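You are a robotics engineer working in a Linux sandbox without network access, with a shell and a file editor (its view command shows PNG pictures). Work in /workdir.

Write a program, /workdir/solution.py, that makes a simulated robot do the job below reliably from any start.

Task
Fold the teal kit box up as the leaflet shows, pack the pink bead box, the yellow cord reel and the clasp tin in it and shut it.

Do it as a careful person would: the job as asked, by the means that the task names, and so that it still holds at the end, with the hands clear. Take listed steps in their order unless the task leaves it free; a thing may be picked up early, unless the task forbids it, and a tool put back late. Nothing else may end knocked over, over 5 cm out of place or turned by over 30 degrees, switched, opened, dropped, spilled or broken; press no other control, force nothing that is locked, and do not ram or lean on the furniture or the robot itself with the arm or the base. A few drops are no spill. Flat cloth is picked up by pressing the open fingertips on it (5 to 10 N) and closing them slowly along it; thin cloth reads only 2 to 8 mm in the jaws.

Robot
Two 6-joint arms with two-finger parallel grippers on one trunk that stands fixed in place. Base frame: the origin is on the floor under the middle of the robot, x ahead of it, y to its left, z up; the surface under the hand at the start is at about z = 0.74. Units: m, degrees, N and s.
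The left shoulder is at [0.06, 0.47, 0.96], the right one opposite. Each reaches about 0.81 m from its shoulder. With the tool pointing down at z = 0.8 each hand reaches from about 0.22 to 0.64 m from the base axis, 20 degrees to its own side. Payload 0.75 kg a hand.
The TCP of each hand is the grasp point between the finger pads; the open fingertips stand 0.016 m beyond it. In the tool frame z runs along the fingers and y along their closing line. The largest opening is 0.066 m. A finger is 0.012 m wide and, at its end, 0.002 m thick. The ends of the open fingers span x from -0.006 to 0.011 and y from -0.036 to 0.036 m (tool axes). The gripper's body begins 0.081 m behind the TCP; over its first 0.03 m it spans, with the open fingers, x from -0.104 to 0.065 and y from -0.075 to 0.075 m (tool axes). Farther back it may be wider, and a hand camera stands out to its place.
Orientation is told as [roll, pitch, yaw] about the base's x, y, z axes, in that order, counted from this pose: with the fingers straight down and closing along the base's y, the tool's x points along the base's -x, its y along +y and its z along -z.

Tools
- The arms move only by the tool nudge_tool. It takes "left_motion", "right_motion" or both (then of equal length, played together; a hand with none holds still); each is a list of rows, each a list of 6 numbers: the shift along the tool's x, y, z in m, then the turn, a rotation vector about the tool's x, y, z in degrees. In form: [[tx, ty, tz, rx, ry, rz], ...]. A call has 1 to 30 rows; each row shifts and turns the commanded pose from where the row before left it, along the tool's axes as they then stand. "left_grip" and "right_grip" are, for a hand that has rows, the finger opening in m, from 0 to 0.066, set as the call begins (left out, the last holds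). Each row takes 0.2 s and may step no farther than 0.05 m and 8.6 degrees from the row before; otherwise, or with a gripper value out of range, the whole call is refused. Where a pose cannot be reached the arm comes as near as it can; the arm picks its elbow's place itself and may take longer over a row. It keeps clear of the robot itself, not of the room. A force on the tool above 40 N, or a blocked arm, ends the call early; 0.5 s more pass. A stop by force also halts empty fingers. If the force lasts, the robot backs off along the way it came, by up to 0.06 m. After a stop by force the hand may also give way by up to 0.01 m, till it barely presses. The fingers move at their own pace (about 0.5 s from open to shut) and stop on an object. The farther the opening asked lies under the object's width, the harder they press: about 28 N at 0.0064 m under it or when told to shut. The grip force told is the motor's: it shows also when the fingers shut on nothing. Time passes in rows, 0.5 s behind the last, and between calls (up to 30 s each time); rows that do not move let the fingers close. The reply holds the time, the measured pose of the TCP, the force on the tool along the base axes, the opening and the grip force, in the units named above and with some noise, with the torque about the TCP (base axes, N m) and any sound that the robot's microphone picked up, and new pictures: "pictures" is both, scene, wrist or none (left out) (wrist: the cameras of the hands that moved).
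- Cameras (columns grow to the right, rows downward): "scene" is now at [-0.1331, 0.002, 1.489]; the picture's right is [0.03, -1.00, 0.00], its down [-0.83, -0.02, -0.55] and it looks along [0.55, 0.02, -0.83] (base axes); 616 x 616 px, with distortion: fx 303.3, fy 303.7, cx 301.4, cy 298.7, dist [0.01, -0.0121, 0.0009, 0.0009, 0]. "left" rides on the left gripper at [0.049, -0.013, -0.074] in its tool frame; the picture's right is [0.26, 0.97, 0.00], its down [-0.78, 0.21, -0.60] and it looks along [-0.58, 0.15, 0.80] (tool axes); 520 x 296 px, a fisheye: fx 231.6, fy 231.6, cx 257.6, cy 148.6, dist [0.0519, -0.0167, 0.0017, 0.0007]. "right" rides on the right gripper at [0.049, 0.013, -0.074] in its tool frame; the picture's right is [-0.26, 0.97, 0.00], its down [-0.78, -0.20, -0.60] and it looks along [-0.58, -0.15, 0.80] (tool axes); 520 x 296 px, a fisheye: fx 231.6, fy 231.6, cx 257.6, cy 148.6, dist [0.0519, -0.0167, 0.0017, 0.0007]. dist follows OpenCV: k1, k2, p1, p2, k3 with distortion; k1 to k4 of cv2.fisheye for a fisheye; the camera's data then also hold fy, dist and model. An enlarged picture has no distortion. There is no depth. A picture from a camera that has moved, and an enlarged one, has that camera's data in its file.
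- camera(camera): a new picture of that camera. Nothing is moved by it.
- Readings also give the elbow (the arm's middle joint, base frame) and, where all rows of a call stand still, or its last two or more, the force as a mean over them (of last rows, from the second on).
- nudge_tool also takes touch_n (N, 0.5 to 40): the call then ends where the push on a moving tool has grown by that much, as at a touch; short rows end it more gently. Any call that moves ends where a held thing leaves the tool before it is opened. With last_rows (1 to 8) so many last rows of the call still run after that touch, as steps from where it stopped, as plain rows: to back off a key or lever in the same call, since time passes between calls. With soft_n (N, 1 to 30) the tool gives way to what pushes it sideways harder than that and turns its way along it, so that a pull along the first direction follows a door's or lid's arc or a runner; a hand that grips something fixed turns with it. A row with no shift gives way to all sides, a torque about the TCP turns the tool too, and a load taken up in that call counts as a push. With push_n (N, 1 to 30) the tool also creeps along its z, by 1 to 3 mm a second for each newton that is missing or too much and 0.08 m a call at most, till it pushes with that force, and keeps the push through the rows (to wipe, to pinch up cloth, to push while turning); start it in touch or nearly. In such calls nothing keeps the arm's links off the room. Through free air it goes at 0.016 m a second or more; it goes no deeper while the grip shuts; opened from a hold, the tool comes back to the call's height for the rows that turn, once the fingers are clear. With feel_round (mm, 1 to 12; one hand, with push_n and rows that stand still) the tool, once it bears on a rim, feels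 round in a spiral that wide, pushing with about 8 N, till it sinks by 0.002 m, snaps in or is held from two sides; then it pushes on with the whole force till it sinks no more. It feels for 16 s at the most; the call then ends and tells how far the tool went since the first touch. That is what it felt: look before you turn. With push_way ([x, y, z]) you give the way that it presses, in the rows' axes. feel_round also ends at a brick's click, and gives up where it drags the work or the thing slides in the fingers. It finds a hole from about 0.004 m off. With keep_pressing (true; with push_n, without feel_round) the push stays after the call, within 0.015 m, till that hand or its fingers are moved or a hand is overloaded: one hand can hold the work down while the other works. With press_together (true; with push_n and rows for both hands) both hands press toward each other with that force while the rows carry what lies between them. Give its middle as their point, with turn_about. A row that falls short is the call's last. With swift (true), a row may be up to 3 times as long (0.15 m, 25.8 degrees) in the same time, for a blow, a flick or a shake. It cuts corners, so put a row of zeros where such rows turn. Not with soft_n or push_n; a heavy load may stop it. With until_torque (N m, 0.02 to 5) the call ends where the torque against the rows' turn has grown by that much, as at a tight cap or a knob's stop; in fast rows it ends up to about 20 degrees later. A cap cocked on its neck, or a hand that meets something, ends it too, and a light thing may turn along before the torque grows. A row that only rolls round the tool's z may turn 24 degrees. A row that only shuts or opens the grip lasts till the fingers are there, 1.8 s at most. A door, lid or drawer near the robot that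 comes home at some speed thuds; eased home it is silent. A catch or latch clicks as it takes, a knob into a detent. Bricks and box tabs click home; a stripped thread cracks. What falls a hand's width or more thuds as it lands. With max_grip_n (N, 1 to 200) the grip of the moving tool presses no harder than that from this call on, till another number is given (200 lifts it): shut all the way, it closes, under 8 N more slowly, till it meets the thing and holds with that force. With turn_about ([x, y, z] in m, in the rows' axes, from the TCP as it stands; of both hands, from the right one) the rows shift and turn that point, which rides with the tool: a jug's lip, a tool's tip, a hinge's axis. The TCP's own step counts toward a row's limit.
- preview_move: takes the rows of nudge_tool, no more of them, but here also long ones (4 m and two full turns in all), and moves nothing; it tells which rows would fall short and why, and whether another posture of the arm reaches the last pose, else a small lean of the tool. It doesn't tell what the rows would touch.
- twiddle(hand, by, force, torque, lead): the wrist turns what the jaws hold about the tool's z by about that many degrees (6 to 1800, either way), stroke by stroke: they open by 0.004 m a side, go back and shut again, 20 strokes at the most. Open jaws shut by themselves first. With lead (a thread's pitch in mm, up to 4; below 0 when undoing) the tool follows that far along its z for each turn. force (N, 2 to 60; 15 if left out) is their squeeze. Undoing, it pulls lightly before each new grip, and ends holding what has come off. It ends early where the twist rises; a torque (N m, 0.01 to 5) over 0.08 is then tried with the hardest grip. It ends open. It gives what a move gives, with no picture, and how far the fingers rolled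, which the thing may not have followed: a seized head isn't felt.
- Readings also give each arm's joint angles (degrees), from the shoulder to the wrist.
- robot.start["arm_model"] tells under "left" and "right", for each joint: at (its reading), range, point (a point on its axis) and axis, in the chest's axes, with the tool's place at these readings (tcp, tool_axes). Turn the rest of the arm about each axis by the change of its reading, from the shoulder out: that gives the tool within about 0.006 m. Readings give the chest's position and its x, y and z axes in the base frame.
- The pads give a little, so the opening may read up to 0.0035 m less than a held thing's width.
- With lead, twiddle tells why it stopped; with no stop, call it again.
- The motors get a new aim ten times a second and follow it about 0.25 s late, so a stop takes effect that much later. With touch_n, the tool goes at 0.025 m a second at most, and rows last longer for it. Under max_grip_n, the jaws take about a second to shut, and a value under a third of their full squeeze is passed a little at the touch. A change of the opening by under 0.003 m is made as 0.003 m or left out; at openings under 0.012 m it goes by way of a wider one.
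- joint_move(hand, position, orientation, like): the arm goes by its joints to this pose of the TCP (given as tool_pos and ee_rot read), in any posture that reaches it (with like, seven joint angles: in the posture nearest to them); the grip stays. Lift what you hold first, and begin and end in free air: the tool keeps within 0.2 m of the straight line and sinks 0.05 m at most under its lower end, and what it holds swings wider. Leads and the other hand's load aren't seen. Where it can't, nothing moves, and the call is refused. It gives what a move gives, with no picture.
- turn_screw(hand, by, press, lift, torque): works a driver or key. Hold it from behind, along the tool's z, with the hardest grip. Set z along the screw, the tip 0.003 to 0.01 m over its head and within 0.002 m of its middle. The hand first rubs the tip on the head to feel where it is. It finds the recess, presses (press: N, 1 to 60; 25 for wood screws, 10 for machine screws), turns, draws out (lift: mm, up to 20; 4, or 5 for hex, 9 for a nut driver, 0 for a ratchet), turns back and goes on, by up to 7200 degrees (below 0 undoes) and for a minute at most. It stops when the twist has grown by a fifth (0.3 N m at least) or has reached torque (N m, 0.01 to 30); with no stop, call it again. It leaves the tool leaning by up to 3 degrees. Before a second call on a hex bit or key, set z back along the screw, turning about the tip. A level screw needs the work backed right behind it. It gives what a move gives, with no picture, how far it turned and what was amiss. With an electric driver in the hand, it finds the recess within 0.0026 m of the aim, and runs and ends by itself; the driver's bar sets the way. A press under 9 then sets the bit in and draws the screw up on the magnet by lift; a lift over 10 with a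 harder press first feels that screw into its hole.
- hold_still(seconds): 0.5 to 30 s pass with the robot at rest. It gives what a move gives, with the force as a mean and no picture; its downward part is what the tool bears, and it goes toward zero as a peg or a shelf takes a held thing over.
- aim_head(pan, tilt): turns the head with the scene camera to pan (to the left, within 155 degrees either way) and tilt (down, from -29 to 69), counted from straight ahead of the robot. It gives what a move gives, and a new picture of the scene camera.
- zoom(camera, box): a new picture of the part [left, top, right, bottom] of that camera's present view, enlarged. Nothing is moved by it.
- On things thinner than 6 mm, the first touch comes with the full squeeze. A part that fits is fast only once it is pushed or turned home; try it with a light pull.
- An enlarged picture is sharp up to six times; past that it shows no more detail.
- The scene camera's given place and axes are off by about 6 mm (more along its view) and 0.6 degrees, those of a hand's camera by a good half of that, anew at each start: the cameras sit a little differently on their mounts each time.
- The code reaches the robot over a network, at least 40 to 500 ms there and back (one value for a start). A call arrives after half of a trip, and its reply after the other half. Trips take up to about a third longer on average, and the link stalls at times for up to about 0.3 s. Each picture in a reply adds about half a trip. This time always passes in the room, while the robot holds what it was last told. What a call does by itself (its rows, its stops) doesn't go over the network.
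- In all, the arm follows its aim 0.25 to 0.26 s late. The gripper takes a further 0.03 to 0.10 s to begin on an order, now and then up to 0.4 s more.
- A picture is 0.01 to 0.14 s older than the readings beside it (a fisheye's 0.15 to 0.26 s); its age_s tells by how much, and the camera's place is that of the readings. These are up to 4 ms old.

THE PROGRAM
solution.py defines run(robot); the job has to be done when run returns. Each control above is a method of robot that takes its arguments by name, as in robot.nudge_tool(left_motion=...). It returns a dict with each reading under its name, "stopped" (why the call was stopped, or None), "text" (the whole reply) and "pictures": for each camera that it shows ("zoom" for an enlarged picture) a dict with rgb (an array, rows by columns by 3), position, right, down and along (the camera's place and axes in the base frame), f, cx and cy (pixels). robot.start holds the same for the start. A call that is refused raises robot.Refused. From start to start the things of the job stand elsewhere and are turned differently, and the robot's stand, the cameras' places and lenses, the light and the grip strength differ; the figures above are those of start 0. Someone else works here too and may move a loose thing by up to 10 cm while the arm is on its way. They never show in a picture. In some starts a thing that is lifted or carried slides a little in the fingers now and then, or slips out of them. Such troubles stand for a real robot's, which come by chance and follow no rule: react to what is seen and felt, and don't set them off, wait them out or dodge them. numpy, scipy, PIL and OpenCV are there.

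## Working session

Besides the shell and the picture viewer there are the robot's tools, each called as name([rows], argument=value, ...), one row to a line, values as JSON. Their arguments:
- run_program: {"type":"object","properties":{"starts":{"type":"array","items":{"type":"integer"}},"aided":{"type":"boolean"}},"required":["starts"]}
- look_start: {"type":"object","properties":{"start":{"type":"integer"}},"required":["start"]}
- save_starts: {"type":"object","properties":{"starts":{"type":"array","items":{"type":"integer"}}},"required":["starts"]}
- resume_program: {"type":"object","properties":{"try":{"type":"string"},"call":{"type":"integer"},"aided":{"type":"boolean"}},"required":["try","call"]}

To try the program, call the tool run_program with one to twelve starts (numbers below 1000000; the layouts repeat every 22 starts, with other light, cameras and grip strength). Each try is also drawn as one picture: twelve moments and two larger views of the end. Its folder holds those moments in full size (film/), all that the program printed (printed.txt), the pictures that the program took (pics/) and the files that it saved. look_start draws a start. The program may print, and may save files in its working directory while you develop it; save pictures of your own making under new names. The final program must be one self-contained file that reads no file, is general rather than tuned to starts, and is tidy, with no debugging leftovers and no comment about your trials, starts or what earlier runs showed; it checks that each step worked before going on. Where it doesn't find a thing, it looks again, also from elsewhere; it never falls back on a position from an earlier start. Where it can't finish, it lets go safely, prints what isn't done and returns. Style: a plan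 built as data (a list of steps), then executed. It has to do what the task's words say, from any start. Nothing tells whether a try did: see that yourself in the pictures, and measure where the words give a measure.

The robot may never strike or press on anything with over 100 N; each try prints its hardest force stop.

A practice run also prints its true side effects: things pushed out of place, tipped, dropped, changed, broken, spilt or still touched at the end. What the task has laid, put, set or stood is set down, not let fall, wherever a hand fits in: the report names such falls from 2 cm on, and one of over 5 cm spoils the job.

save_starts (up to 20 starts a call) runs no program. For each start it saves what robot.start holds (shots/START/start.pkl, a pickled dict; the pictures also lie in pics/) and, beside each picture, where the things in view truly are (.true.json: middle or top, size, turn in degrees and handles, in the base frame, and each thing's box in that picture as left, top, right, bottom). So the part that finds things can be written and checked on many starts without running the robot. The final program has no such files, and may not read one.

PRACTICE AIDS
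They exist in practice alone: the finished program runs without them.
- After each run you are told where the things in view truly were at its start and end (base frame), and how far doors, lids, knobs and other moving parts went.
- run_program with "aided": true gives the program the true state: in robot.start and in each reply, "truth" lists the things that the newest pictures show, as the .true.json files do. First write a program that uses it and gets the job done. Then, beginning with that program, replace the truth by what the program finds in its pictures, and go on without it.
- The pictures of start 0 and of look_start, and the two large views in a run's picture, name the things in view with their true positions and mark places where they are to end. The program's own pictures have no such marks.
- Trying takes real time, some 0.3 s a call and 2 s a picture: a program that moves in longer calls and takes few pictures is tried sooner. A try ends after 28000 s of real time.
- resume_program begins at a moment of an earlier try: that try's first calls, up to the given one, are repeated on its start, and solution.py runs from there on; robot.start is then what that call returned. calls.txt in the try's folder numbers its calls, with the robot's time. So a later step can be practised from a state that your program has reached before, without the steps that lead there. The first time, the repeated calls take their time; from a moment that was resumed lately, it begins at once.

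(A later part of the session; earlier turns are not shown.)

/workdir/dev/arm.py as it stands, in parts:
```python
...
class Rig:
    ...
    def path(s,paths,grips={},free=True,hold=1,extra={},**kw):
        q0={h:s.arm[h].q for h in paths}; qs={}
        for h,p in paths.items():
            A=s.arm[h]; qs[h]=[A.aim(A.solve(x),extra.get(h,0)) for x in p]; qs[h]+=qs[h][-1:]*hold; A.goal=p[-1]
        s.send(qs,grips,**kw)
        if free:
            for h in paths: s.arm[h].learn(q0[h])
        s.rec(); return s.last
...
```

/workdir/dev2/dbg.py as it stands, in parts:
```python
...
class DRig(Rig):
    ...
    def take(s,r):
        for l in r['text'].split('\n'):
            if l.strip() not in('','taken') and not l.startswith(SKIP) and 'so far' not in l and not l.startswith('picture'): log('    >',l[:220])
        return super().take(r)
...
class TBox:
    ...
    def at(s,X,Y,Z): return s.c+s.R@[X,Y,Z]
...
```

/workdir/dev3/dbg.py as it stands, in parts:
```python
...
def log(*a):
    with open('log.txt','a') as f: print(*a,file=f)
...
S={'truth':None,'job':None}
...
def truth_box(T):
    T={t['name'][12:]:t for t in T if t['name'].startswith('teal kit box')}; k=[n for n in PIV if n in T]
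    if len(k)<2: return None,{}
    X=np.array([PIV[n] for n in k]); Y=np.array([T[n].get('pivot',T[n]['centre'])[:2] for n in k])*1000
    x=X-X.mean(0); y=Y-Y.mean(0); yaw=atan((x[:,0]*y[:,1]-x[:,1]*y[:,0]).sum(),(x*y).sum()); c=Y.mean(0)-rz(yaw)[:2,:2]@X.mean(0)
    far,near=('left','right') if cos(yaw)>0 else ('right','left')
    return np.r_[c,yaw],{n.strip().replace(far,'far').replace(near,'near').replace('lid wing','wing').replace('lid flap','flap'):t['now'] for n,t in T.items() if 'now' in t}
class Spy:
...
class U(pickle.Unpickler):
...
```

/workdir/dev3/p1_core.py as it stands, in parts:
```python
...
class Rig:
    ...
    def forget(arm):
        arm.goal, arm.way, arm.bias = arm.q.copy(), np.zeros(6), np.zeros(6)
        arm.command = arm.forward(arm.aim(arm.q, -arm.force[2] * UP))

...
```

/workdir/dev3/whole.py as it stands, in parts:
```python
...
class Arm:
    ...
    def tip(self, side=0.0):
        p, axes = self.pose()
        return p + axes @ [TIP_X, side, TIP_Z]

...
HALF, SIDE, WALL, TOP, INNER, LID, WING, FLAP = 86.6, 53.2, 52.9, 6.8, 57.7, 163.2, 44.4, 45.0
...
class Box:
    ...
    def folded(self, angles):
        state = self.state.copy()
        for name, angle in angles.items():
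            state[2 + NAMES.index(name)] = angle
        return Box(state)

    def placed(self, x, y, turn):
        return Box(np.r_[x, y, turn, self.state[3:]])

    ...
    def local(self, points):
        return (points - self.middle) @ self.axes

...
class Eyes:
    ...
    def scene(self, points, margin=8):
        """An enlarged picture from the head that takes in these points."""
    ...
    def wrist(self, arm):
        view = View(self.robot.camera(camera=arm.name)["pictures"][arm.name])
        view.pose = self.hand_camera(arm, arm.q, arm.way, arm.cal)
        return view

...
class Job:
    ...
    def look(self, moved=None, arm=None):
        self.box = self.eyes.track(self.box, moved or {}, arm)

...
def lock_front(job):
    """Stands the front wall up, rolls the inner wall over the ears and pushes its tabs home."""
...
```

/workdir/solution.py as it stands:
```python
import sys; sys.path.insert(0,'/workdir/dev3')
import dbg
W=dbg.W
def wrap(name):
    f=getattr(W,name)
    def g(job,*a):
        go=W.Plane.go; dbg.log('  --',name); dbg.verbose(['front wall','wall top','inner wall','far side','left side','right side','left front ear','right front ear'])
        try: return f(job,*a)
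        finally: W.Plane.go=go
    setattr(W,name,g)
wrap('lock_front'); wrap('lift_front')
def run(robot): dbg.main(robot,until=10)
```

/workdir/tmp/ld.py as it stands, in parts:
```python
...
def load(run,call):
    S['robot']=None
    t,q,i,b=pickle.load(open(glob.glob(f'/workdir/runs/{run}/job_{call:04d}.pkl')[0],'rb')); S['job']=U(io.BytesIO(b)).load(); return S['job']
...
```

run_program(starts=[113,135,157,116], aided=true)

```text
start 113: the program ran to its end; ended at 799 s after 570 calls; force stops 0; side effects: none; picture: runs/100_start113/film.png
truly, at the start (base frame, m): teal kit box middle [0.427, 0.072, 0.741], turned 160.0 degrees; pink bead box middle [0.34, 0.351, 0.75], turned -2.0 degrees; teal kit box inside top [0.426, 0.07, 0.743], turned 160.0 degrees; yellow cord reel middle [0.49, 0.353, 0.75], turned -31.0 degrees; clasp tin middle [0.387, -0.326, 0.749], turned -109.0 degrees; teal kit box right front ear middle [0.36, 0.216, 0.741], turned to -0.0 degrees (shut 90.0, open 0.0); teal kit box inner wall middle [0.487, 0.233, 0.741], turned to -0.0 degrees (shut 90.0, open 0.0); teal kit box wall top middle [0.477, 0.206, 0.741], turned to -0.0 degrees (shut 90.0, open 0.0); teal kit box front wall middle [0.466, 0.178, 0.741], turned to -0.0 degrees (shut 90.0, open 0.0); teal kit box right lid wing middle [0.252, -0.103, 0.741], turned to 0.0 degrees (shut 90.0, open 0.0); teal kit box right back ear middle [0.282, 0.006, 0.741], turned to 0.0 degrees (shut 90.0, open 0.0); teal kit box lid middle [0.349, -0.136, 0.741], turned to 0.0 degrees (shut 90.0, open 0.0); teal kit box back wall middle [0.387, -0.035, 0.741], turned to -0.0 degrees (shut 90.0, open 0.0); teal kit box right side middle [0.321, 0.111, 0.741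], turned to 0.0 degrees (shut 90.0, open 0.0); teal kit box lid flap middle [0.313, -0.233, 0.741], turned to 0.0 degrees (shut 90.0, open 0.0); teal kit box left lid wing middle [0.444, -0.175, 0.741], turned to 0.0 degrees (shut 90.0, open 0.0)
truly, at the end (base frame, m): teal kit box middle [0.396, 0.052, 0.741], turned -179.0 degrees; pink bead box middle [0.401, 0.467, 0.75], turned 2.0 degrees; teal kit box inside top [0.396, 0.05, 0.743], turned -179.0 degrees; yellow cord reel middle [0.49, 0.353, 0.75], turned -31.0 degrees; clasp tin middle [0.501, -0.363, 0.749], turned -108.0 degrees; teal kit box lid flap middle [0.402, -0.273, 0.742], turned to 0.2 degrees (shut 90.0, open 0.0); resin bangle middle [0.53, -0.73, 0.889], turned 0.0 degrees; teal kit box right lid wing middle [0.298, -0.175, 0.742], turned to 0.4 degrees (shut 90.0, open 0.0); teal kit box wall top middle [0.395, 0.135, 0.795], turned to 81.8 degrees (shut 90.0, open 0.0); teal kit box lid middle [0.4, -0.169, 0.742], turned to -0.1 degrees (shut 90.0, open 0.0); teal kit box front wall middle [0.395, 0.139, 0.768], turned to 89.5 degrees (shut 90.0, open 0.0); teal kit box inner wall middle [0.395, 0.132, 0.769], turned to 97.3 degrees (shut 90.0, open 0.0); teal kit box left lid wing middle [0.503, -0.171, 0.742], turned to 0.2 degrees (shut 90.0, open 0.0)
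truly, parts that move: teal kit box right front ear turns from 90 (shut) to 0 (open) degrees: -0 at the start, -15.3 to 166.4 on the way, 89.6 at the end; teal kit box inner wall turns from 90 (shut) to 0 (open) degrees: -0 at the start, -0 to 111.6 on the way, 97.3 at the end; teal kit box wall top turns from 90 (shut) to 0 (open) degrees: -0 at the start, -4.9 to 98.2 on the way, 81.8 at the end; teal kit box front wall turns from 90 (shut) to 0 (open) degrees: -0 at the start, -2.1 to 90.6 on the way, 89.5 at the end; teal kit box right lid wing turns from 90 (shut) to 0 (open) degrees: 0 at the start, 0 to 0.4 on the way, 0.4 at the end; teal kit box right back ear turns from 90 (shut) to 0 (open) degrees: 0 at the start, -15.5 to 166.5 on the way, 85.5 at the end; teal kit box lid turns from 90 (shut) to 0 (open) degrees: 0 at the start, -0.1 to 0.3 on the way, -0.1 at the end; teal kit box back wall turns from 90 (shut) to 0 (open) degrees: -0 at the start, -0.5 to 0.7 on the way, 0.1 at the end

start 135: the program ran to its end; ended at 850 s after 567 calls; force stops 0; side effects: none; picture: runs/100_start135/film.png
truly, at the start (base frame, m): teal kit box middle [0.427, 0.072, 0.741], turned 160.0 degrees; pink bead box middle [0.34, 0.351, 0.75], turned -2.0 degrees; teal kit box inside top [0.426, 0.07, 0.743], turned 160.0 degrees; yellow cord reel middle [0.49, 0.353, 0.75], turned -31.0 degrees; clasp tin middle [0.387, -0.326, 0.749], turned -109.0 degrees; teal kit box right front ear middle [0.36, 0.216, 0.741], turned to -0.0 degrees (shut 90.0, open 0.0); teal kit box inner wall middle [0.487, 0.233, 0.741], turned to -0.0 degrees (shut 90.0, open 0.0); teal kit box back wall middle [0.387, -0.035, 0.741], turned to -0.0 degrees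 (shut 90.0, open 0.0); teal kit box wall top middle [0.477, 0.206, 0.741], turned to -0.0 degrees (shut 90.0, open 0.0); teal kit box front wall middle [0.466, 0.178, 0.741], turned to -0.0 degrees (shut 90.0, open 0.0); teal kit box lid middle [0.349, -0.136, 0.741], turned to 0.0 degrees (shut 90.0, open 0.0); teal kit box right back ear middle [0.282, 0.006, 0.741], turned to 0.0 degrees (shut 90.0, open 0.0); teal kit box right lid wing middle [0.252, -0.103, 0.741], turned to 0.0 degrees (shut 90.0, open 0.0); teal kit box left back ear middle [0.493, -0.073, 0.741], turned to 0.0 degrees (shut 90.0, open 0.0); teal kit box left lid wing middle [0.444, -0.175, 0.741], turned to 0.0 degrees (shut 90.0, open 0.0); teal kit box right side middle [0.321, 0.111, 0.741], turned to 0.0 degrees (shut 90.0, open 0.0)
truly, at the end (base frame, m): teal kit box middle [0.393, 0.055, 0.742], turned -179.0 degrees; pink bead box middle [0.404, 0.467, 0.75], turned -2.0 degrees; teal kit box inside top [0.393, 0.053, 0.743], turned -179.0 degrees; yellow cord reel middle [0.49, 0.353, 0.75], turned -31.0 degrees; clasp tin middle [0.5, -0.365, 0.749], turned -108.0 degrees; teal kit box lid flap middle [0.398, -0.27, 0.742], turned to 0.2 degrees (shut 90.0, open 0.0); resin bangle middle [0.53, -0.73, 0.889], turned 0.0 degrees; teal kit box wall top middle [0.392, 0.138, 0.795], turned to 81.1 degrees (shut 90.0, open 0.0); teal kit box right lid wing middle [0.293, -0.171, 0.742], turned to 0.3 degrees (shut 90.0, open 0.0); teal kit box lid middle [0.396, -0.166, 0.741], turned to 0.0 degrees (shut 90.0, open 0.0); teal kit box front wall middle [0.392, 0.142, 0.768], turned to 89.5 degrees (shut 90.0, open 0.0); teal kit box inner wall middle [0.392, 0.135, 0.769], turned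 to 98.0 degrees (shut 90.0, open 0.0); teal kit box left lid wing middle [0.499, -0.168, 0.742], turned to 0.2 degrees (shut 90.0, open 0.0)
truly, parts that move: teal kit box right front ear turns from 90 (shut) to 0 (open) degrees: -0 at the start, -7.3 to 166.3 on the way, 89.6 at the end; teal kit box inner wall turns from 90 (shut) to 0 (open) degrees: -0 at the start, -0 to 111.3 on the way, 98 at the end; teal kit box back wall turns from 90 (shut) to 0 (open) degrees: -0 at the start, -0.5 to 0.6 on the way, -0 at the end; teal kit box wall top turns from 90 (shut) to 0 (open) degrees: -0 at the start, -4.7 to 98.2 on the way, 81.1 at the end; teal kit box front wall turns from 90 (shut) to 0 (open) degrees: -0 at the start, -1.9 to 90.7 on the way, 89.5 at the end; teal kit box lid turns from 90 (shut) to 0 (open) degrees: 0 at the start, -0.1 to 0.4 on the way, 0 at the end; teal kit box right back ear turns from 90 (shut) to 0 (open) degrees: 0 at the start, -7.5 to 166.9 on the way, 76.2 at the end; teal kit box right lid wing turns from 90 (shut) to 0 (open) degrees: 0 at the start, 0 to 0.3 on the way, 0.3 at the end

start 157: the program ran to its end; ended at 723 s after 561 calls; force stops 0; side effects: none; picture: runs/100_start157/film.png
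truly, at the start (base frame, m): teal kit box middle [0.427, 0.072, 0.741], turned 160.0 degrees; pink bead box middle [0.34, 0.351, 0.75], turned -2.0 degrees; teal kit box inside top [0.426, 0.07, 0.743], turned 160.0 degrees; yellow cord reel middle [0.49, 0.353, 0.75], turned -31.0 degrees; clasp tin middle [0.387, -0.326, 0.749], turned -109.0 degrees; teal kit box right front ear middle [0.36, 0.216, 0.741], turned to -0.0 degrees (shut 90.0, open 0.0); teal kit box right side middle [0.321, 0.111, 0.741], turned to 0.0 degrees (shut 90.0, open 0.0); teal kit box wall top middle [0.477, 0.206, 0.741], turned to -0.0 degrees (shut 90.0, open 0.0); teal kit box front wall middle [0.466, 0.178, 0.741], turned to -0.0 degrees (shut 90.0, open 0.0); teal kit box inner wall middle [0.487, 0.233, 0.741], turned to -0.0 degrees (shut 90.0, open 0.0); teal kit box right back ear middle [0.282, 0.006, 0.741], turned to 0.0 degrees (shut 90.0, open 0.0); teal kit box right lid wing middle [0.252, -0.103, 0.741], turned to 0.0 degrees (shut 90.0, open 0.0); teal kit box back wall middle [0.387, -0.035, 0.741], turned to -0.0 degrees (shut 90.0, open 0.0); teal kit box lid middle [0.349, -0.136, 0.741], turned to 0.0 degrees (shut 90.0, open 0.0); teal kit box left front ear middle [0.572, 0.137, 0.741], turned to -0.0 degrees (shut 90.0, open 0.0); teal kit box lid flap middle [0.313, -0.233, 0.741], turned to 0.0 degrees (shut 90.0, open 0.0)
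truly, at the end (base frame, m): teal kit box middle [0.392, 0.053, 0.741], turned -179.0 degrees; pink bead box middle [0.405, 0.465, 0.75], turned 2.0 degrees; teal kit box inside top [0.393, 0.051, 0.743], turned -179.0 degrees; yellow cord reel middle [0.49, 0.353, 0.75], turned -31.0 degrees; clasp tin middle [0.502, -0.364, 0.749], turned -108.0 degrees; teal kit box lid flap middle [0.395, -0.272, 0.742], turned to 0.2 degrees (shut 90.0, open 0.0); resin bangle middle [0.53, -0.73, 0.889], turned 0.0 degrees; teal kit box right lid wing middle [0.292, -0.173, 0.742], turned to 0.4 degrees (shut 90.0, open 0.0); teal kit box wall top middle [0.392, 0.136, 0.795], turned to 82.8 degrees (shut 90.0, open 0.0); teal kit box lid middle [0.394, -0.168, 0.742], turned to -0.1 degrees (shut 90.0, open 0.0); teal kit box front wall middle [0.392, 0.14, 0.768], turned to 89.5 degrees (shut 90.0, open 0.0); teal kit box inner wall middle [0.392, 0.133, 0.769], turned to 96.4 degrees (shut 90.0, open 0.0); teal kit box left lid wing middle [0.497, -0.171, 0.742], turned to 0.2 degrees (shut 90.0, open 0.0)
truly, parts that move: teal kit box right front ear turns from 90 (shut) to 0 (open) degrees: -0 at the start, -7 to 164.9 on the way, 89.6 at the end; teal kit box right side turns from 90 (shut) to 0 (open) degrees: 0 at the start, 0 to 137.8 on the way, 90.8 at the end; teal kit box wall top turns from 90 (shut) to 0 (open) degrees: -0 at the start, -4.8 to 98.2 on the way, 82.8 at the end; teal kit box front wall turns from 90 (shut) to 0 (open) degrees: -0 at the start, -1.8 to 90.7 on the way, 89.5 at the end; teal kit box inner wall turns from 90 (shut) to 0 (open) degrees: -0 at the start, -0 to 110.7 on the way, 96.4 at the end; teal kit box right back ear turns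 from 90 (shut) to 0 (open) degrees: 0 at the start, -7.1 to 168.4 on the way, 86.4 at the end; teal kit box right lid wing turns from 90 (shut) to 0 (open) degrees: 0 at the start, 0 to 0.4 on the way, 0.4 at the end; teal kit box back wall turns from 90 (shut) to 0 (open) degrees: -0 at the start, -0.7 to 0.6 on the way, 0.1 at the end

start 116: the program ran to its end; ended at 746 s after 526 calls; force stops 0; side effects: none; picture: runs/100_start116/film.png
truly, at the start (base frame, m): teal kit box middle [0.462, 0.085, 0.741], turned -170.0 degrees; pink bead box middle [0.641, 0.409, 0.75], turned 170.0 degrees; teal kit box inside top [0.462, 0.084, 0.743], turned -170.0 degrees; yellow cord reel middle [0.652, 0.222, 0.75], turned 30.0 degrees; clasp tin middle [0.5, -0.32, 0.749], turned 111.0 degrees; teal kit box right back ear middle [0.37, -0.045, 0.741], turned to 0.0 degrees (shut 90.0, open 0.0); teal kit box right lid wing middle [0.401, -0.154, 0.741], turned to 0.0 degrees (shut 90.0, open 0.0); teal kit box right side middle [0.35, 0.065, 0.741], turned to -0.0 degrees (shut 90.0, open 0.0); teal kit box back wall middle [0.482, -0.026, 0.741], turned to -0.0 degrees (shut 90.0, open 0.0); teal kit box lid middle [0.501, -0.132, 0.741], turned to 0.0 degrees (shut 90.0, open 0.0); teal kit box right front ear middle [0.331, 0.176, 0.741], turned to -0.0 degrees (shut 90.0, open 0.0); teal kit box lid flap middle [0.519, -0.234, 0.741], turned to 0.0 degrees (shut 90.0, open 0.0); teal kit box left back ear middle [0.593, -0.005, 0.741], turned to 0.0 degrees (shut 90.0, open 0.0); teal kit box left lid wing middle [0.603, -0.118, 0.741], turned to 0.0 degrees (shut 90.0, open 0.0); wooden rod middle [0.525, 0.88, 0.825], turned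 -90.0 degrees; teal kit box front wall middle [0.442, 0.197, 0.741], turned to -0.0 degrees (shut 90.0, open 0.0)
truly, at the end (base frame, m): teal kit box middle [0.402, 0.057, 0.741], turned -179.0 degrees; pink bead box middle [0.641, 0.409, 0.75], turned 170.0 degrees; teal kit box inside top [0.402, 0.055, 0.743], turned -179.0 degrees; yellow cord reel middle [0.652, 0.222, 0.75], turned 30.0 degrees; clasp tin middle [0.511, -0.41, 0.749], turned 111.0 degrees; teal kit box lid flap middle [0.406, -0.268, 0.742], turned to 0.2 degrees (shut 90.0, open 0.0); teal kit box right lid wing middle [0.302, -0.169, 0.742], turned to 0.4 degrees (shut 90.0, open 0.0); teal kit box wall top middle [0.401, 0.14, 0.795], turned to 81.2 degrees (shut 90.0, open 0.0); teal kit box lid middle [0.404, -0.165, 0.742], turned to -0.1 degrees (shut 90.0, open 0.0); teal kit box front wall middle [0.401, 0.143, 0.768], turned to 89.5 degrees (shut 90.0, open 0.0); resin bangle middle [0.58, -0.78, 0.889], turned 0.0 degrees; teal kit box inner wall middle [0.401, 0.136, 0.769], turned to 97.9 degrees (shut 90.0, open 0.0); teal kit box left lid wing middle [0.507, -0.167, 0.742], turned to 0.2 degrees (shut 90.0, open 0.0)
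truly, parts that move: teal kit box right back ear turns from 90 (shut) to 0 (open) degrees: 0 at the start, -13.8 to 165.3 on the way, 86.7 at the end; teal kit box right lid wing turns from 90 (shut) to 0 (open) degrees: 0 at the start, 0 to 0.4 on the way, 0.4 at the end; teal kit box right side turns from 90 (shut) to 0 (open) degrees: -0 at the start, -0 to 143.2 on the way, 89.3 at the end; teal kit box back wall turns from 90 (shut) to 0 (open) degrees: -0 at the start, -0.5 to 0.3 on the way, 0 at the end; teal kit box lid turns from 90 (shut) to 0 (open) degrees: 0 at the start, -0.1 to 0.1 on the way, -0.1 at the end; teal kit box right front ear turns from 90 (shut) to 0 (open) degrees: -0 at the start, -13.6 to 163.4 on the way, 89.6 at the end; teal kit box lid flap turns from 90 (shut) to 0 (open) degrees: 0 at the start, 0 to 0.3 on the way, 0.2 at the end; teal kit box left back ear turns from 90 (shut) to 0 (open) degrees: 0 at the start, -29 to 163.7 on the way, 84.4 at the end
```

```bash
cd /workdir; dev/s 100; sed -n '/=== 9/,$p' runs/100_start113/log.txt | cut -c1-190; ls runs/100_start113/*.pkl | tail -30 | tr '\n' ' '
```

```text
100_start113 #571 t=799 real=447 z2.0 |0: e-4,-2 [25 52 60 92]  |1: wl wr |2: F F 0 5 16 |3: F 0 8 24 36 64 |4: 0 9 24 36 64 72 LEFT 81 |5: 86 ffe-18(-9) fbe-18(-10) 89 |6: 88 86 81 87 |7: F 87 86 81 86 |8: |9: 45 iw14(18) LEFT LEFT clk |end:
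100_start116 #527 t=746 real=413 z2.3 |0: e-4,-4 [45 56 63 90 ]  |1: wr |2: F 0 5 17 |3: F 0 9 25 37 67 |4: F 0 9 24 37 69 80 |5: 86 ffe-18(-9) fbe-18(-11) |6: 86 85 79 86 |7: F 85 85 81 87 |8: |9: 45 19 LEFT clk |end:
100_start135 #568 t=850 real=458 z1.8 |0: e-5,-2 [35 59 63 88]  |1: wl wr |2: F F 0 5 15 |3: F 0 9 25 36 66 |4: 0 1 1 8 24 36 67 77 |5: 86 ffe-18(-10) fbe-18(-10) 89 |6: 88 86 78 86 |7: F 86 89 76 87 |8: |9: 46 wt8(3) iw13(18) LEFT clk |end:
100_start157 #562 t=723 real=416 z1.4 |0: e-5,-2 [45 58 64 80]  |1: wl wr |2: F F 0 3 14 |3: F 0 4 22 36 66 |4: 0 0 8 24 37 67 77 |5: 84 ffe-18(-7) fbe-18(-7) 88 ffe-18(-14) |6: 88 85 76 86 |7: F 86 84 76 86 |8: |9: 45 wt8(3) iw12(17) LEFT clk |end:
=== 9 fold the front wall up and lock the inner wall #527 t=724 real=394
   look 78 #534 [388.5  48.1  -0.3] err [-4.3 -1.9 -0.3] ns=91(91)
  -- lift_front
  #537 aim [120   4] f1=[120.8   3.7] f2=[120.8   3.7] a=-38 w=0 F=[1. 2.] fw=0 wt=0 iw=13 ls=87 rs=91 lfe=85 rfe=86 [2.4 2. ]
  #538 aim [-38.7  82.8] f1=[-35.3  82.6] f2=[-35.3  82.6] a=-38 w=0 F=[6. 3.] fw=90 wt=17 iw=39 ls=86 rs=91 lfe=90 rfe=90 [1.4 2. ]
  #539 aim [76.8 68.9] f1=[77.9 69.8] f2=[77.9 69.8] a=-38 w=0 F=[0. 1.] fw=45 wt=4 iw=18 ls=86 rs=91 lfe=86 rfe=88 [1.4 2. ]
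   look 73/65 #541 [391.2  46.8  -0.8] err [-3.6 -2.2 -0.1] fw=45(45) iw=14(18)
  -- lock_front
  #545 aim [-10.6  69.3] f1=[-8.4 69.9] f2=[15.1 51.7] a=-38 w=30 F=[6. 3.] fw=90 wt=12 iw=26 ls=86 rs=91 lfe=90 rfe=90 [1.7 2. ]
  #546 aim [-16.   63.6] f1=[-12.8  66.4] f2=[10.9 48. ] a=-38 w=30 F=[7. 9.] fw=91 wt=22 iw=35 ls=86 rs=91 lfe=92 rfe=91 [0.7 2. ]
  #547 aim [-19.4  55.8] f1=[-17.7  59.7] f2=[ 6.5 40.8] a=-38 w=31 F=[ 2. 10.] fw=90 wt=52 iw=35 ls=86 rs=91 lfe=93 rfe=92 [0.7 1. ]
  #548 aim [-20.3  48.1] f1=[-17.9  51.4] f2=[ 6.4 32.6] a=-38 w=31 F=[1. 9.] fw=90 wt=80 iw=35 ls=88 rs=91 lfe=94 rfe=90 [0.7 1. ]
  #549 aim [-26.5  42. ] f1=[-29.8  47.5] f2=[ 4.3 33.1] a=-23 w=37 F=[3. 4.] fw=90 wt=82 iw=30 ls=89 rs=91 lfe=91 rfe=90 [0.7 2. ]
  #550 aim [-31.5  31.7] f1=[-34.7  36.8] f2=[ 0.4 33. ] a=-6 w=35 F=[4. 4.] fw=90 wt=90 iw=34 ls=89 rs=91 lfe=91 rfe=90 [0.7 2. ]
  #551 aim [-33.8  22.5] f1=[-36.9  27.7] f2=[ 1.8 34.3] a=10 w=39 F=[4. 3.] fw=90 wt=97 iw=36 ls=90 rs=91 lfe=90 rfe=90 [0.7 2. ]
    > #552 stopped in row 5 (left hand): the held thing left the tool; the commanded pose is now the measured one
  #554 aim [-25.5  12.8] f1=[-26.1  17.7] f2=[ 2.8 22.7] a=10 w=29 F=[-1.  5.] fw=90 wt=98 iw=56 ls=90 rs=91 lfe=90 rfe=90 [1.7 2. ]
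  #555 aim [-18.7  14. ] f1=[-22.9  17.3] f2=[ 2.4 21.5] a=10 w=26 F=[-5.  0.] fw=90 wt=96 iw=62 ls=90 rs=91 lfe=90 rfe=90 [1.7 2. ]
  #556 aim [-12.7  15. ] f1=[-18.6  18.6] f2=[ 2.6 22.1] a=9 w=22 F=[-4. -0.] fw=90 wt=83 iw=81 ls=90 rs=91 lfe=92 rfe=93 [1.7 2. ]
    > #557 stopped in row 3 (left hand): the held thing left the tool; the commanded pose is now the measured one
  #559 aim [-6.8 16.1] f1=[-8.6 19.8] f2=[ 3.7 21.8] a=9 w=12 F=[-5.  3.] fw=90 wt=69 iw=108 ls=90 rs=91 lfe=90 rfe=90 [2.7 2. ]
  #560 aim [-7 16] f1=[-6.8 19.7] f2=[ 3.3 21.4] a=9 w=10 F=[-2.  2.] fw=90 wt=69 iw=111 ls=90 rs=91 lfe=90 rfe=90 [2.7 2. ]
  #561 aim [-9 16] f1=[-7.1 19.9] f2=[ 1.5 19.5] a=-3 w=9 F=[-2.  4.] fw=90 wt=68 iw=112 ls=90 rs=90 lfe=90 rfe=90 [2.7 1. ]
    > #562 heard: click, click
  #562 aim [-9 12] f1=[-4.8  2.1] f2=[4.4 1.7] a=-2 w=9 F=[-6. 10.] fw=90 wt=82 iw=98 ls=90 rs=90 lfe=90 rfe=90 [4.6 1. ]
  #563 aim [-14  16] f1=[-11.7  10.2] f2=[ 9.4 10.4] a=0 w=21 F=[ 2. -1.] fw=90 wt=82 iw=97 ls=90 rs=90 lfe=90 rfe=90 [4.6 2. ]
  #564 aim [-36 100] f1=[-35.2  95.2] f2=[30.8 95.7] a=0 w=66 F=[ 0. -3.] fw=90 wt=82 iw=97 ls=90 rs=90 lfe=90 rfe=90 [4.6 2. ]
   look 90 #570 [392.9  49.5   0.7] err [-3.1 -2.2  0.1] fw=92(90) wt=90(82) iw=90(97)
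## done: fold the front wall up and lock the inner wall
=== end #571 t=799 real=447
runs/100_start113/tr_0263.pkl runs/100_start113/tr_0268.pkl runs/100_start113/tr_0278.pkl runs/100_start113/tr_0291.pkl runs/100_start113/tr_0302.pkl runs/100_start113/tr_0323.pkl runs/100_start113/tr_0345.pkl runs/100_start113/tr_0368.pkl runs/100_start113/tr_0370.pkl runs/100_start113/tr_0378.pkl runs/100_start113/tr_0392.pkl runs/100_start113/tr_0405.pkl runs/100_start113/tr_0409.pkl runs/100_start113/tr_0411.pkl runs/100_start113/tr_0412.pkl runs/100_start113/tr_0418.pkl runs/100_start113/tr_0432.pkl runs/100_start113/tr_0434.pkl runs/100_start113/tr_0450.pkl runs/100_start113/tr_0452.pkl runs/100_start113/tr_0458.pkl runs/100_start113/tr_0459.pkl runs/100_start113/tr_0484.pkl runs/100_start113/tr_0500.pkl runs/100_start113/tr_0502.pkl runs/100_start113/tr_0518.pkl runs/100_start113/tr_0520.pkl runs/100_start113/tr_0534.pkl runs/100_start113/tr_0541.pkl runs/100_start113/tr_0570.pkl 
```

```bash
cd /workdir; cat > dev/res113.py <<'E'
import sys,pickle,io; sys.path.insert(0,'/workdir/dev3'); sys.path.insert(0,'/workdir/dev')
import dbg, lock
from dbg import *
def run(robot):
    rb=S['robot']=Spy(robot); S['keep']=True
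    t,q,i,b=pickle.load(open('/workdir/runs/100_start113/job_0527.pkl','rb'))
    job=S['job']=U(io.BytesIO(b)).load(); job.rig.take(robot.start)
    for a in job.arms: job.rig.forget(a)
    job.box=job.box.placed(390,50,job.box.turn).folded({'wall top':8,'front wall':45,'near side':90})
    job.look({"front wall": (0, 60), "inner wall": (9, 24)}, job.front_arm)
    job.look({"front wall": (0, 60), "inner wall": (9, 24)}, job.front_arm)
    log([(t['name'][13:],t['now']) for t in S['truth'] if 'now' in t])
    W.lock_front(job)
E
cp dev/res113.py solution.py
```

```text
(no output)
```

resume_program(try="099_start113", call=548, aided=true)

```text
start 113: the program ran to its end; ended at 795 s after 23 calls; force stops 1, the hardest at 40 N; side effects: kb box right side is still touched; picture: runs/101_start113/film.png
truly, at the start (base frame, m): teal kit box middle [0.427, 0.072, 0.741], turned 160.0 degrees; pink bead box middle [0.34, 0.351, 0.75], turned -2.0 degrees; teal kit box inside top [0.426, 0.07, 0.743], turned 160.0 degrees; yellow cord reel middle [0.49, 0.353, 0.75], turned -31.0 degrees; clasp tin middle [0.387, -0.326, 0.749], turned -109.0 degrees; teal kit box right front ear middle [0.36, 0.216, 0.741], turned to -0.0 degrees (shut 90.0, open 0.0); teal kit box inner wall middle [0.487, 0.233, 0.741], turned to -0.0 degrees (shut 90.0, open 0.0); teal kit box wall top middle [0.477, 0.206, 0.741], turned to -0.0 degrees (shut 90.0, open 0.0); teal kit box front wall middle [0.466, 0.178, 0.741], turned to -0.0 degrees (shut 90.0, open 0.0); teal kit box right lid wing middle [0.252, -0.103, 0.741], turned to 0.0 degrees (shut 90.0, open 0.0); teal kit box right back ear middle [0.282, 0.006, 0.741], turned to 0.0 degrees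 (shut 90.0, open 0.0); teal kit box lid middle [0.349, -0.136, 0.741], turned to 0.0 degrees (shut 90.0, open 0.0); teal kit box back wall middle [0.387, -0.035, 0.741], turned to -0.0 degrees (shut 90.0, open 0.0); teal kit box right side middle [0.321, 0.111, 0.741], turned to 0.0 degrees (shut 90.0, open 0.0); teal kit box lid flap middle [0.313, -0.233, 0.741], turned to 0.0 degrees (shut 90.0, open 0.0); teal kit box left lid wing middle [0.444, -0.175, 0.741], turned to 0.0 degrees (shut 90.0, open 0.0)
truly, at the end (base frame, m): teal kit box middle [0.392, 0.053, 0.741], turned -180.0 degrees; pink bead box middle [0.401, 0.465, 0.75], turned 2.0 degrees; teal kit box inside top [0.392, 0.051, 0.743], turned -180.0 degrees; yellow cord reel middle [0.49, 0.353, 0.75], turned -31.0 degrees; clasp tin middle [0.499, -0.364, 0.749], turned -108.0 degrees; teal kit box right back ear middle [0.336, -0.031, 0.767], turned to 88.6 degrees (shut 90.0, open 0.0); teal kit box right side middle [0.306, 0.052, 0.768], turned to 91.3 degrees (shut 90.0, open 0.0); teal kit box wall top middle [0.392, 0.136, 0.795], turned to 81.4 degrees (shut 90.0, open 0.0); teal kit box inner wall middle [0.392, 0.133, 0.769], turned to 97.7 degrees (shut 90.0, open 0.0); teal kit box front wall middle [0.392, 0.14, 0.768], turned to 89.5 degrees (shut 90.0, open 0.0); teal kit box left front ear middle [0.449, 0.136, 0.768], turned to 89.6 degrees (shut 90.0, open 0.0); teal kit box right front ear middle [0.335, 0.136, 0.767], turned to 89.6 degrees (shut 90.0, open 0.0); teal kit box back wall middle [0.393, -0.06, 0.742], turned to 0.1 degrees (shut 90.0, open 0.0); teal kit box left side middle [0.479, 0.053, 0.768], turned to 89.8 degrees (shut 90.0, open 0.0); teal kit box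 left back ear middle [0.45, -0.032, 0.768], turned to 86.1 degrees (shut 90.0, open 0.0); teal kit box right lid wing middle [0.29, -0.172, 0.742], turned to 0.4 degrees (shut 90.0, open 0.0)
truly, parts that move: teal kit box right front ear turns from 90 (shut) to 0 (open) degrees: -0 at the start, -9.1 to 166.1 on the way, 89.6 at the end; teal kit box inner wall turns from 90 (shut) to 0 (open) degrees: -0 at the start, -0 to 111.6 on the way, 97.7 at the end; teal kit box wall top turns from 90 (shut) to 0 (open) degrees: -0 at the start, -1.5 to 98.3 on the way, 81.4 at the end; teal kit box front wall turns from 90 (shut) to 0 (open) degrees: -0 at the start, -2.8 to 90.7 on the way, 89.5 at the end; teal kit box right lid wing turns from 90 (shut) to 0 (open) degrees: 0 at the start, 0 to 0.5 on the way, 0.4 at the end; teal kit box right back ear turns from 90 (shut) to 0 (open) degrees: 0 at the start, -9.2 to 166.9 on the way, 88.6 at the end; teal kit box lid turns from 90 (shut) to 0 (open) degrees: 0 at the start, -0.2 to 0.3 on the way, -0.1 at the end; teal kit box back wall turns from 90 (shut) to 0 (open) degrees: -0 at the start, -0.5 to 0.8 on the way, 0.1 at the end
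```

```bash
cd /workdir; cut -c1-260 runs/101_start113/log.txt; cat runs/099_start113/printed.txt | tail -8; cat runs/099_start113/pics/600_left.json; cat runs/099_start113/pics/599_zoom.json
```

```text
   look 65/58 #3 [385.9  51.1  -0.1] err [-3.3 -2.5 -0.6] fw=44(45) iw=15(14)
   look 67/57 #5 [386.   51.3  -0.1] err [-3.4 -2.3 -0.4] fw=44(45) iw=15(14)
[('inner wall', 14.3), ('right back ear', 88.7), ('right side', 91.6), ('wall top', 8.1), ('front wall', 45.4), ('back wall', 0.1), ('left front ear', 87.9), ('right front ear', 89.0), ('left back ear', 86.3), ('right lid wing', 0.4), ('left side', 85.0)]
  -- lock_front
  #9 aim [-10.6  69.3] f1=[-8.3 70.3] f2=[14.8 52.1] a=-38 w=29 F=[7. 2.] fw=90 wt=16 iw=21 ls=85 rs=92 lfe=91 rfe=91 [1.1 2. ]
  #10 aim [-16.   63.6] f1=[-13.6  66.6] f2=[10.  48.1] a=-38 w=30 F=[7. 7.] fw=91 wt=28 iw=30 ls=85 rs=91 lfe=94 rfe=96 [1.1 2. ]
  #11 aim [-19.4  55.8] f1=[-17.9  60.6] f2=[ 6.2 41.7] a=-38 w=31 F=[ 3. 10.] fw=91 wt=52 iw=30 ls=85 rs=91 lfe=94 rfe=98 [1.1 2. ]
  #12 aim [-20.3  48.1] f1=[-18.9  53. ] f2=[ 5.4 33.8] a=-38 w=31 F=[1. 8.] fw=90 wt=77 iw=30 ls=88 rs=91 lfe=95 rfe=90 [1.1 1. ]
  #13 aim [-26.5  42. ] f1=[-30.6  49.4] f2=[ 3.4 34.9] a=-23 w=37 F=[3. 5.] fw=90 wt=80 iw=26 ls=89 rs=91 lfe=92 rfe=90 [1.1 2. ]
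  #14 aim [-31.5  31.7] f1=[-36.4  39.2] f2=[ 0.6 34.7] a=-7 w=37 F=[6. 6.] fw=90 wt=91 iw=27 ls=90 rs=91 lfe=92 rfe=90 [1.1 2. ]
  #15 aim [-33.8  22.5] f1=[-38.   28.2] f2=[ 2.1 34.5] a=9 w=41 F=[6. 4.] fw=90 wt=98 iw=33 ls=90 rs=91 lfe=90 rfe=90 [1.1 2. ]
  #16 aim [-25.5  12.8] f1=[-29.6  20.7] f2=[ 1.  25.6] a=9 w=31 F=[3. 8.] fw=90 wt=98 iw=50 ls=90 rs=91 lfe=90 rfe=90 [0.2 2. ]
  #17 aim [-18.7  14. ] f1=[-24.2  21.3] f2=[-0.3 24.9] a=9 w=24 F=[-1.  0.] fw=90 wt=98 iw=60 ls=90 rs=91 lfe=90 rfe=90 [-0.8  2. ]
  #18 aim [-12.7  15. ] f1=[-21.3  22. ] f2=[ 0.2 25.2] a=8 w=22 F=[-5.  1.] fw=90 wt=90 iw=71 ls=90 rs=91 lfe=92 rfe=92 [0.2 2. ]
  #19 aim [-6.8 16.1] f1=[-16.6  23.1] f2=[-0.  25.6] a=8 w=17 F=[1. 3.] fw=90 wt=75 iw=93 ls=90 rs=91 lfe=92 rfe=92 [0.2 2. ]
  #20 aim [-7 16] f1=[-10.   23.8] f2=[-0.5 25.2] a=9 w=10 F=[ 2. -1.] fw=90 wt=69 iw=111 ls=90 rs=91 lfe=90 rfe=90 [-0.8  2. ]
  #21 aim [-9 16] f1=[-10.6  23.8] f2=[-2.  23.3] a=-4 w=9 F=[-0.  2.] fw=90 wt=68 iw=112 ls=90 rs=91 lfe=90 rfe=90 [-0.8  2. ]
    > #22 heard: click, click
  #22 aim [-9 12] f1=[-8.5  7.5] f2=[0.7 7. ] a=-4 w=9 F=[-5. 10.] fw=90 wt=82 iw=99 ls=90 rs=91 lfe=90 rfe=90 [1.1 1. ]
  #23 aim [-14  16] f1=[-18.8  14. ] f2=[ 2.7 13.8] a=-1 w=22 F=[3. 0.] fw=90 wt=81 iw=98 ls=90 rs=91 lfe=90 rfe=90 [1.1 2. ]
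  #24 aim [-36 100] f1=[-40.9  99.5] f2=[25.1 99. ] a=-0 w=66 F=[-0. -2.] fw=90 wt=81 iw=98 ls=90 rs=91 lfe=90 rfe=90 [1.1 2. ]
done: fold the front ears in
done: fold the back ears in
done: check that the work area is clear
trouble (fold the front wall up and lock the inner wall): the inner wall's tabs did not take
trouble (fold the front wall up and lock the inner wall): the inner wall's tabs did not take
trouble (fold the front wall up and lock the inner wall): the inner wall's tabs did not take
trouble (fold the front wall up and lock the inner wall): the inner wall's tabs did not take
not done: fold the front wall up and lock the inner wall; fold the far wing up; fold the near wing up; fold the flap up; fold the back wall up; pack the pink bead box; pack the yellow cord reel; pack the clasp tin; shut the lid
{"position": [0.3357, 0.2638, 0.8814], "right": [-0.1463, 0.8034, -0.5772], "down": [0.7921, 0.4446, 0.4181], "along": [0.5925, -0.396, -0.7015], "f": 231.6, "cx": 257.6, "cy": 148.6, "fy": 231.6, "dist": [0.0519, -0.0167, 0.0017, 0.0007], "model": "fisheye", "age_s": 0.163}{"position": [-0.1307, -0.0, 1.492], "right": [0.0005, -1.0, 0.0], "down": [-0.8091, -0.0004, -0.5877], "along": [0.5877, 0.0003, -0.8091], "f": 876.0, "cx": 287.2, "cy": 281.2, "age_s": 0.056}
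```

```bash
cd /workdir; cat > dev/peek.py <<'E'
import sys,pickle,io; sys.path.insert(0,'/workdir/dev3')
import dbg
from dbg import *
def run(robot):
    rb=S['robot']=Spy(robot)
    t,q,i,b=pickle.load(open('/workdir/runs/100_start113/job_0527.pkl','rb'))
    job=S['job']=U(io.BytesIO(b)).load(); job.rig.take(robot.start)
    log(robot.start['text'][:300])
    B=job.box.placed(386,51.3,-0.1); a=job.front_arm; w=a.opening
    log('tips',B.local(a.tip(w/2))-[0,HALF,0],B.local(a.tip(-w/2))-[0,HALF,0],w,a.force)
    job.eyes.scene([B.at(x,y,z) for x in(-100,100) for y in(0,170) for z in(0,100)]); job.eyes.wrist(a)
    log([(t['name'][13:],t['now']) for t in S['truth'] if 'now' in t],truth_box(S['truth'])[0])
E
cp dev/peek.py solution.py
```

```text
(no output)
```

resume_program(try="099_start113", call=553, aided=true)

```text
start 113: the program ran to its end; ended at 768 s after 2 calls; force stops 0; side effects: kb box inner is still touched; kb box right side is still touched; picture: runs/102_start113/film.png
truly, at the start (base frame, m): teal kit box middle [0.427, 0.072, 0.741], turned 160.0 degrees; pink bead box middle [0.34, 0.351, 0.75], turned -2.0 degrees; teal kit box inside top [0.426, 0.07, 0.743], turned 160.0 degrees; yellow cord reel middle [0.49, 0.353, 0.75], turned -31.0 degrees; clasp tin middle [0.387, -0.326, 0.749], turned -109.0 degrees; teal kit box right front ear middle [0.36, 0.216, 0.741], turned to -0.0 degrees (shut 90.0, open 0.0); teal kit box inner wall middle [0.487, 0.233, 0.741], turned to -0.0 degrees (shut 90.0, open 0.0); teal kit box wall top middle [0.477, 0.206, 0.741], turned to -0.0 degrees (shut 90.0, open 0.0); teal kit box front wall middle [0.466, 0.178, 0.741], turned to -0.0 degrees (shut 90.0, open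 0.0); teal kit box right lid wing middle [0.252, -0.103, 0.741], turned to 0.0 degrees (shut 90.0, open 0.0); teal kit box right back ear middle [0.282, 0.006, 0.741], turned to 0.0 degrees (shut 90.0, open 0.0); teal kit box lid middle [0.349, -0.136, 0.741], turned to 0.0 degrees (shut 90.0, open 0.0); teal kit box back wall middle [0.387, -0.035, 0.741], turned to -0.0 degrees (shut 90.0, open 0.0); teal kit box right side middle [0.321, 0.111, 0.741], turned to 0.0 degrees (shut 90.0, open 0.0); teal kit box lid flap middle [0.313, -0.233, 0.741], turned to 0.0 degrees (shut 90.0, open 0.0); teal kit box left lid wing middle [0.444, -0.175, 0.741], turned to 0.0 degrees (shut 90.0, open 0.0)
truly, at the end (base frame, m): teal kit box middle [0.391, 0.053, 0.741], turned 180.0 degrees; pink bead box middle [0.401, 0.465, 0.75], turned 2.0 degrees; teal kit box inside top [0.391, 0.051, 0.743], turned 180.0 degrees; yellow cord reel middle [0.49, 0.353, 0.75], turned -31.0 degrees; clasp tin middle [0.499, -0.364, 0.749], turned -108.0 degrees; teal kit box wall top middle [0.391, 0.135, 0.796], turned to 65.6 degrees (shut 90.0, open 0.0); teal kit box front wall middle [0.391, 0.139, 0.768], turned to 91.1 degrees (shut 90.0, open 0.0); teal kit box inner wall middle [0.391, 0.106, 0.795], turned to 27.2 degrees (shut 90.0, open 0.0); teal kit box right back ear middle [0.334, -0.031, 0.767], turned to 88.7 degrees (shut 90.0, open 0.0); teal kit box right side middle [0.305, 0.053, 0.768], turned to 91.4 degrees (shut 90.0, open 0.0); teal kit box right front ear middle [0.333, 0.127, 0.767], turned to 108.2 degrees (shut 90.0, open 0.0); teal kit box back wall middle [0.39, -0.061, 0.741], turned to 0.1 degrees (shut 90.0, open 0.0); teal kit box left side middle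 [0.479, 0.052, 0.768], turned to 85.4 degrees (shut 90.0, open 0.0); teal kit box left back ear middle [0.45, -0.033, 0.77], turned to 86.3 degrees (shut 90.0, open 0.0); teal kit box right lid wing middle [0.287, -0.172, 0.742], turned to 0.4 degrees (shut 90.0, open 0.0); teal kit box lid middle [0.389, -0.169, 0.742], turned to -0.1 degrees (shut 90.0, open 0.0)
truly, parts that move: teal kit box right front ear turns from 90 (shut) to 0 (open) degrees: -0 at the start, -0 to 108.5 on the way, 108.2 at the end; teal kit box inner wall turns from 90 (shut) to 0 (open) degrees: -0 at the start, -0 to 27.2 on the way, 27.2 at the end; teal kit box wall top turns from 90 (shut) to 0 (open) degrees: -0 at the start, -0 to 65.6 on the way, 65.6 at the end; teal kit box front wall turns from 90 (shut) to 0 (open) degrees: -0 at the start, -0 to 91.2 on the way, 91.1 at the end; teal kit box right lid wing turns from 90 (shut) to 0 (open) degrees: 0 at the start, 0 to 0.4 on the way, 0.4 at the end; teal kit box right back ear turns from 90 (shut) to 0 (open) degrees: 0 at the start, 0 to 88.7 on the way, 88.7 at the end; teal kit box lid turns from 90 (shut) to 0 (open) degrees: 0 at the start, -0.1 to 0 on the way, -0.1 at the end; teal kit box back wall turns from 90 (shut) to 0 (open) degrees: -0 at the start, -0 to 0.1 on the way, 0.1 at the end
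```

```bash
cd /workdir; cut -c1-400 runs/102_start113/log.txt; dev/v 2 700 102_start113:0-900
```

```text
t: 767.6
left_tool_pos: [0.3918, 0.1446, 0.7959]
left_ee_rot: [-35.7, -5.4, -6.0]
left_wrist_force: [-7.1, 9.4, 19.2]
left_ft_torque: [-0.43, 0.2, -0.21]
left_opening: 0.0307
left_finger_force: 2.9
left_joint angles: [32.3, 29.8, 0.0, 111.3, 62.5, 33.5, -27.7]
left_elbow: [0.23, 0.3631, 1.191]
right
tips [ 4.1  7.7 37.8] [  3.5 -16.5  56.8] 30.700000000000003 [-7.1  9.4 19.2]
[('wall top', 65.4), ('front wall', 91.1), ('inner wall', 27.2), ('right back ear', 88.7), ('right side', 91.4), ('left front ear', 100.1), ('right front ear', 108.5), ('back wall', 0.1), ('left side', 85.3), ('left back ear', 86.3), ('right lid wing', 0.4), ('lid', -0.1)] [390.6  52.6  -0.3]
2
```

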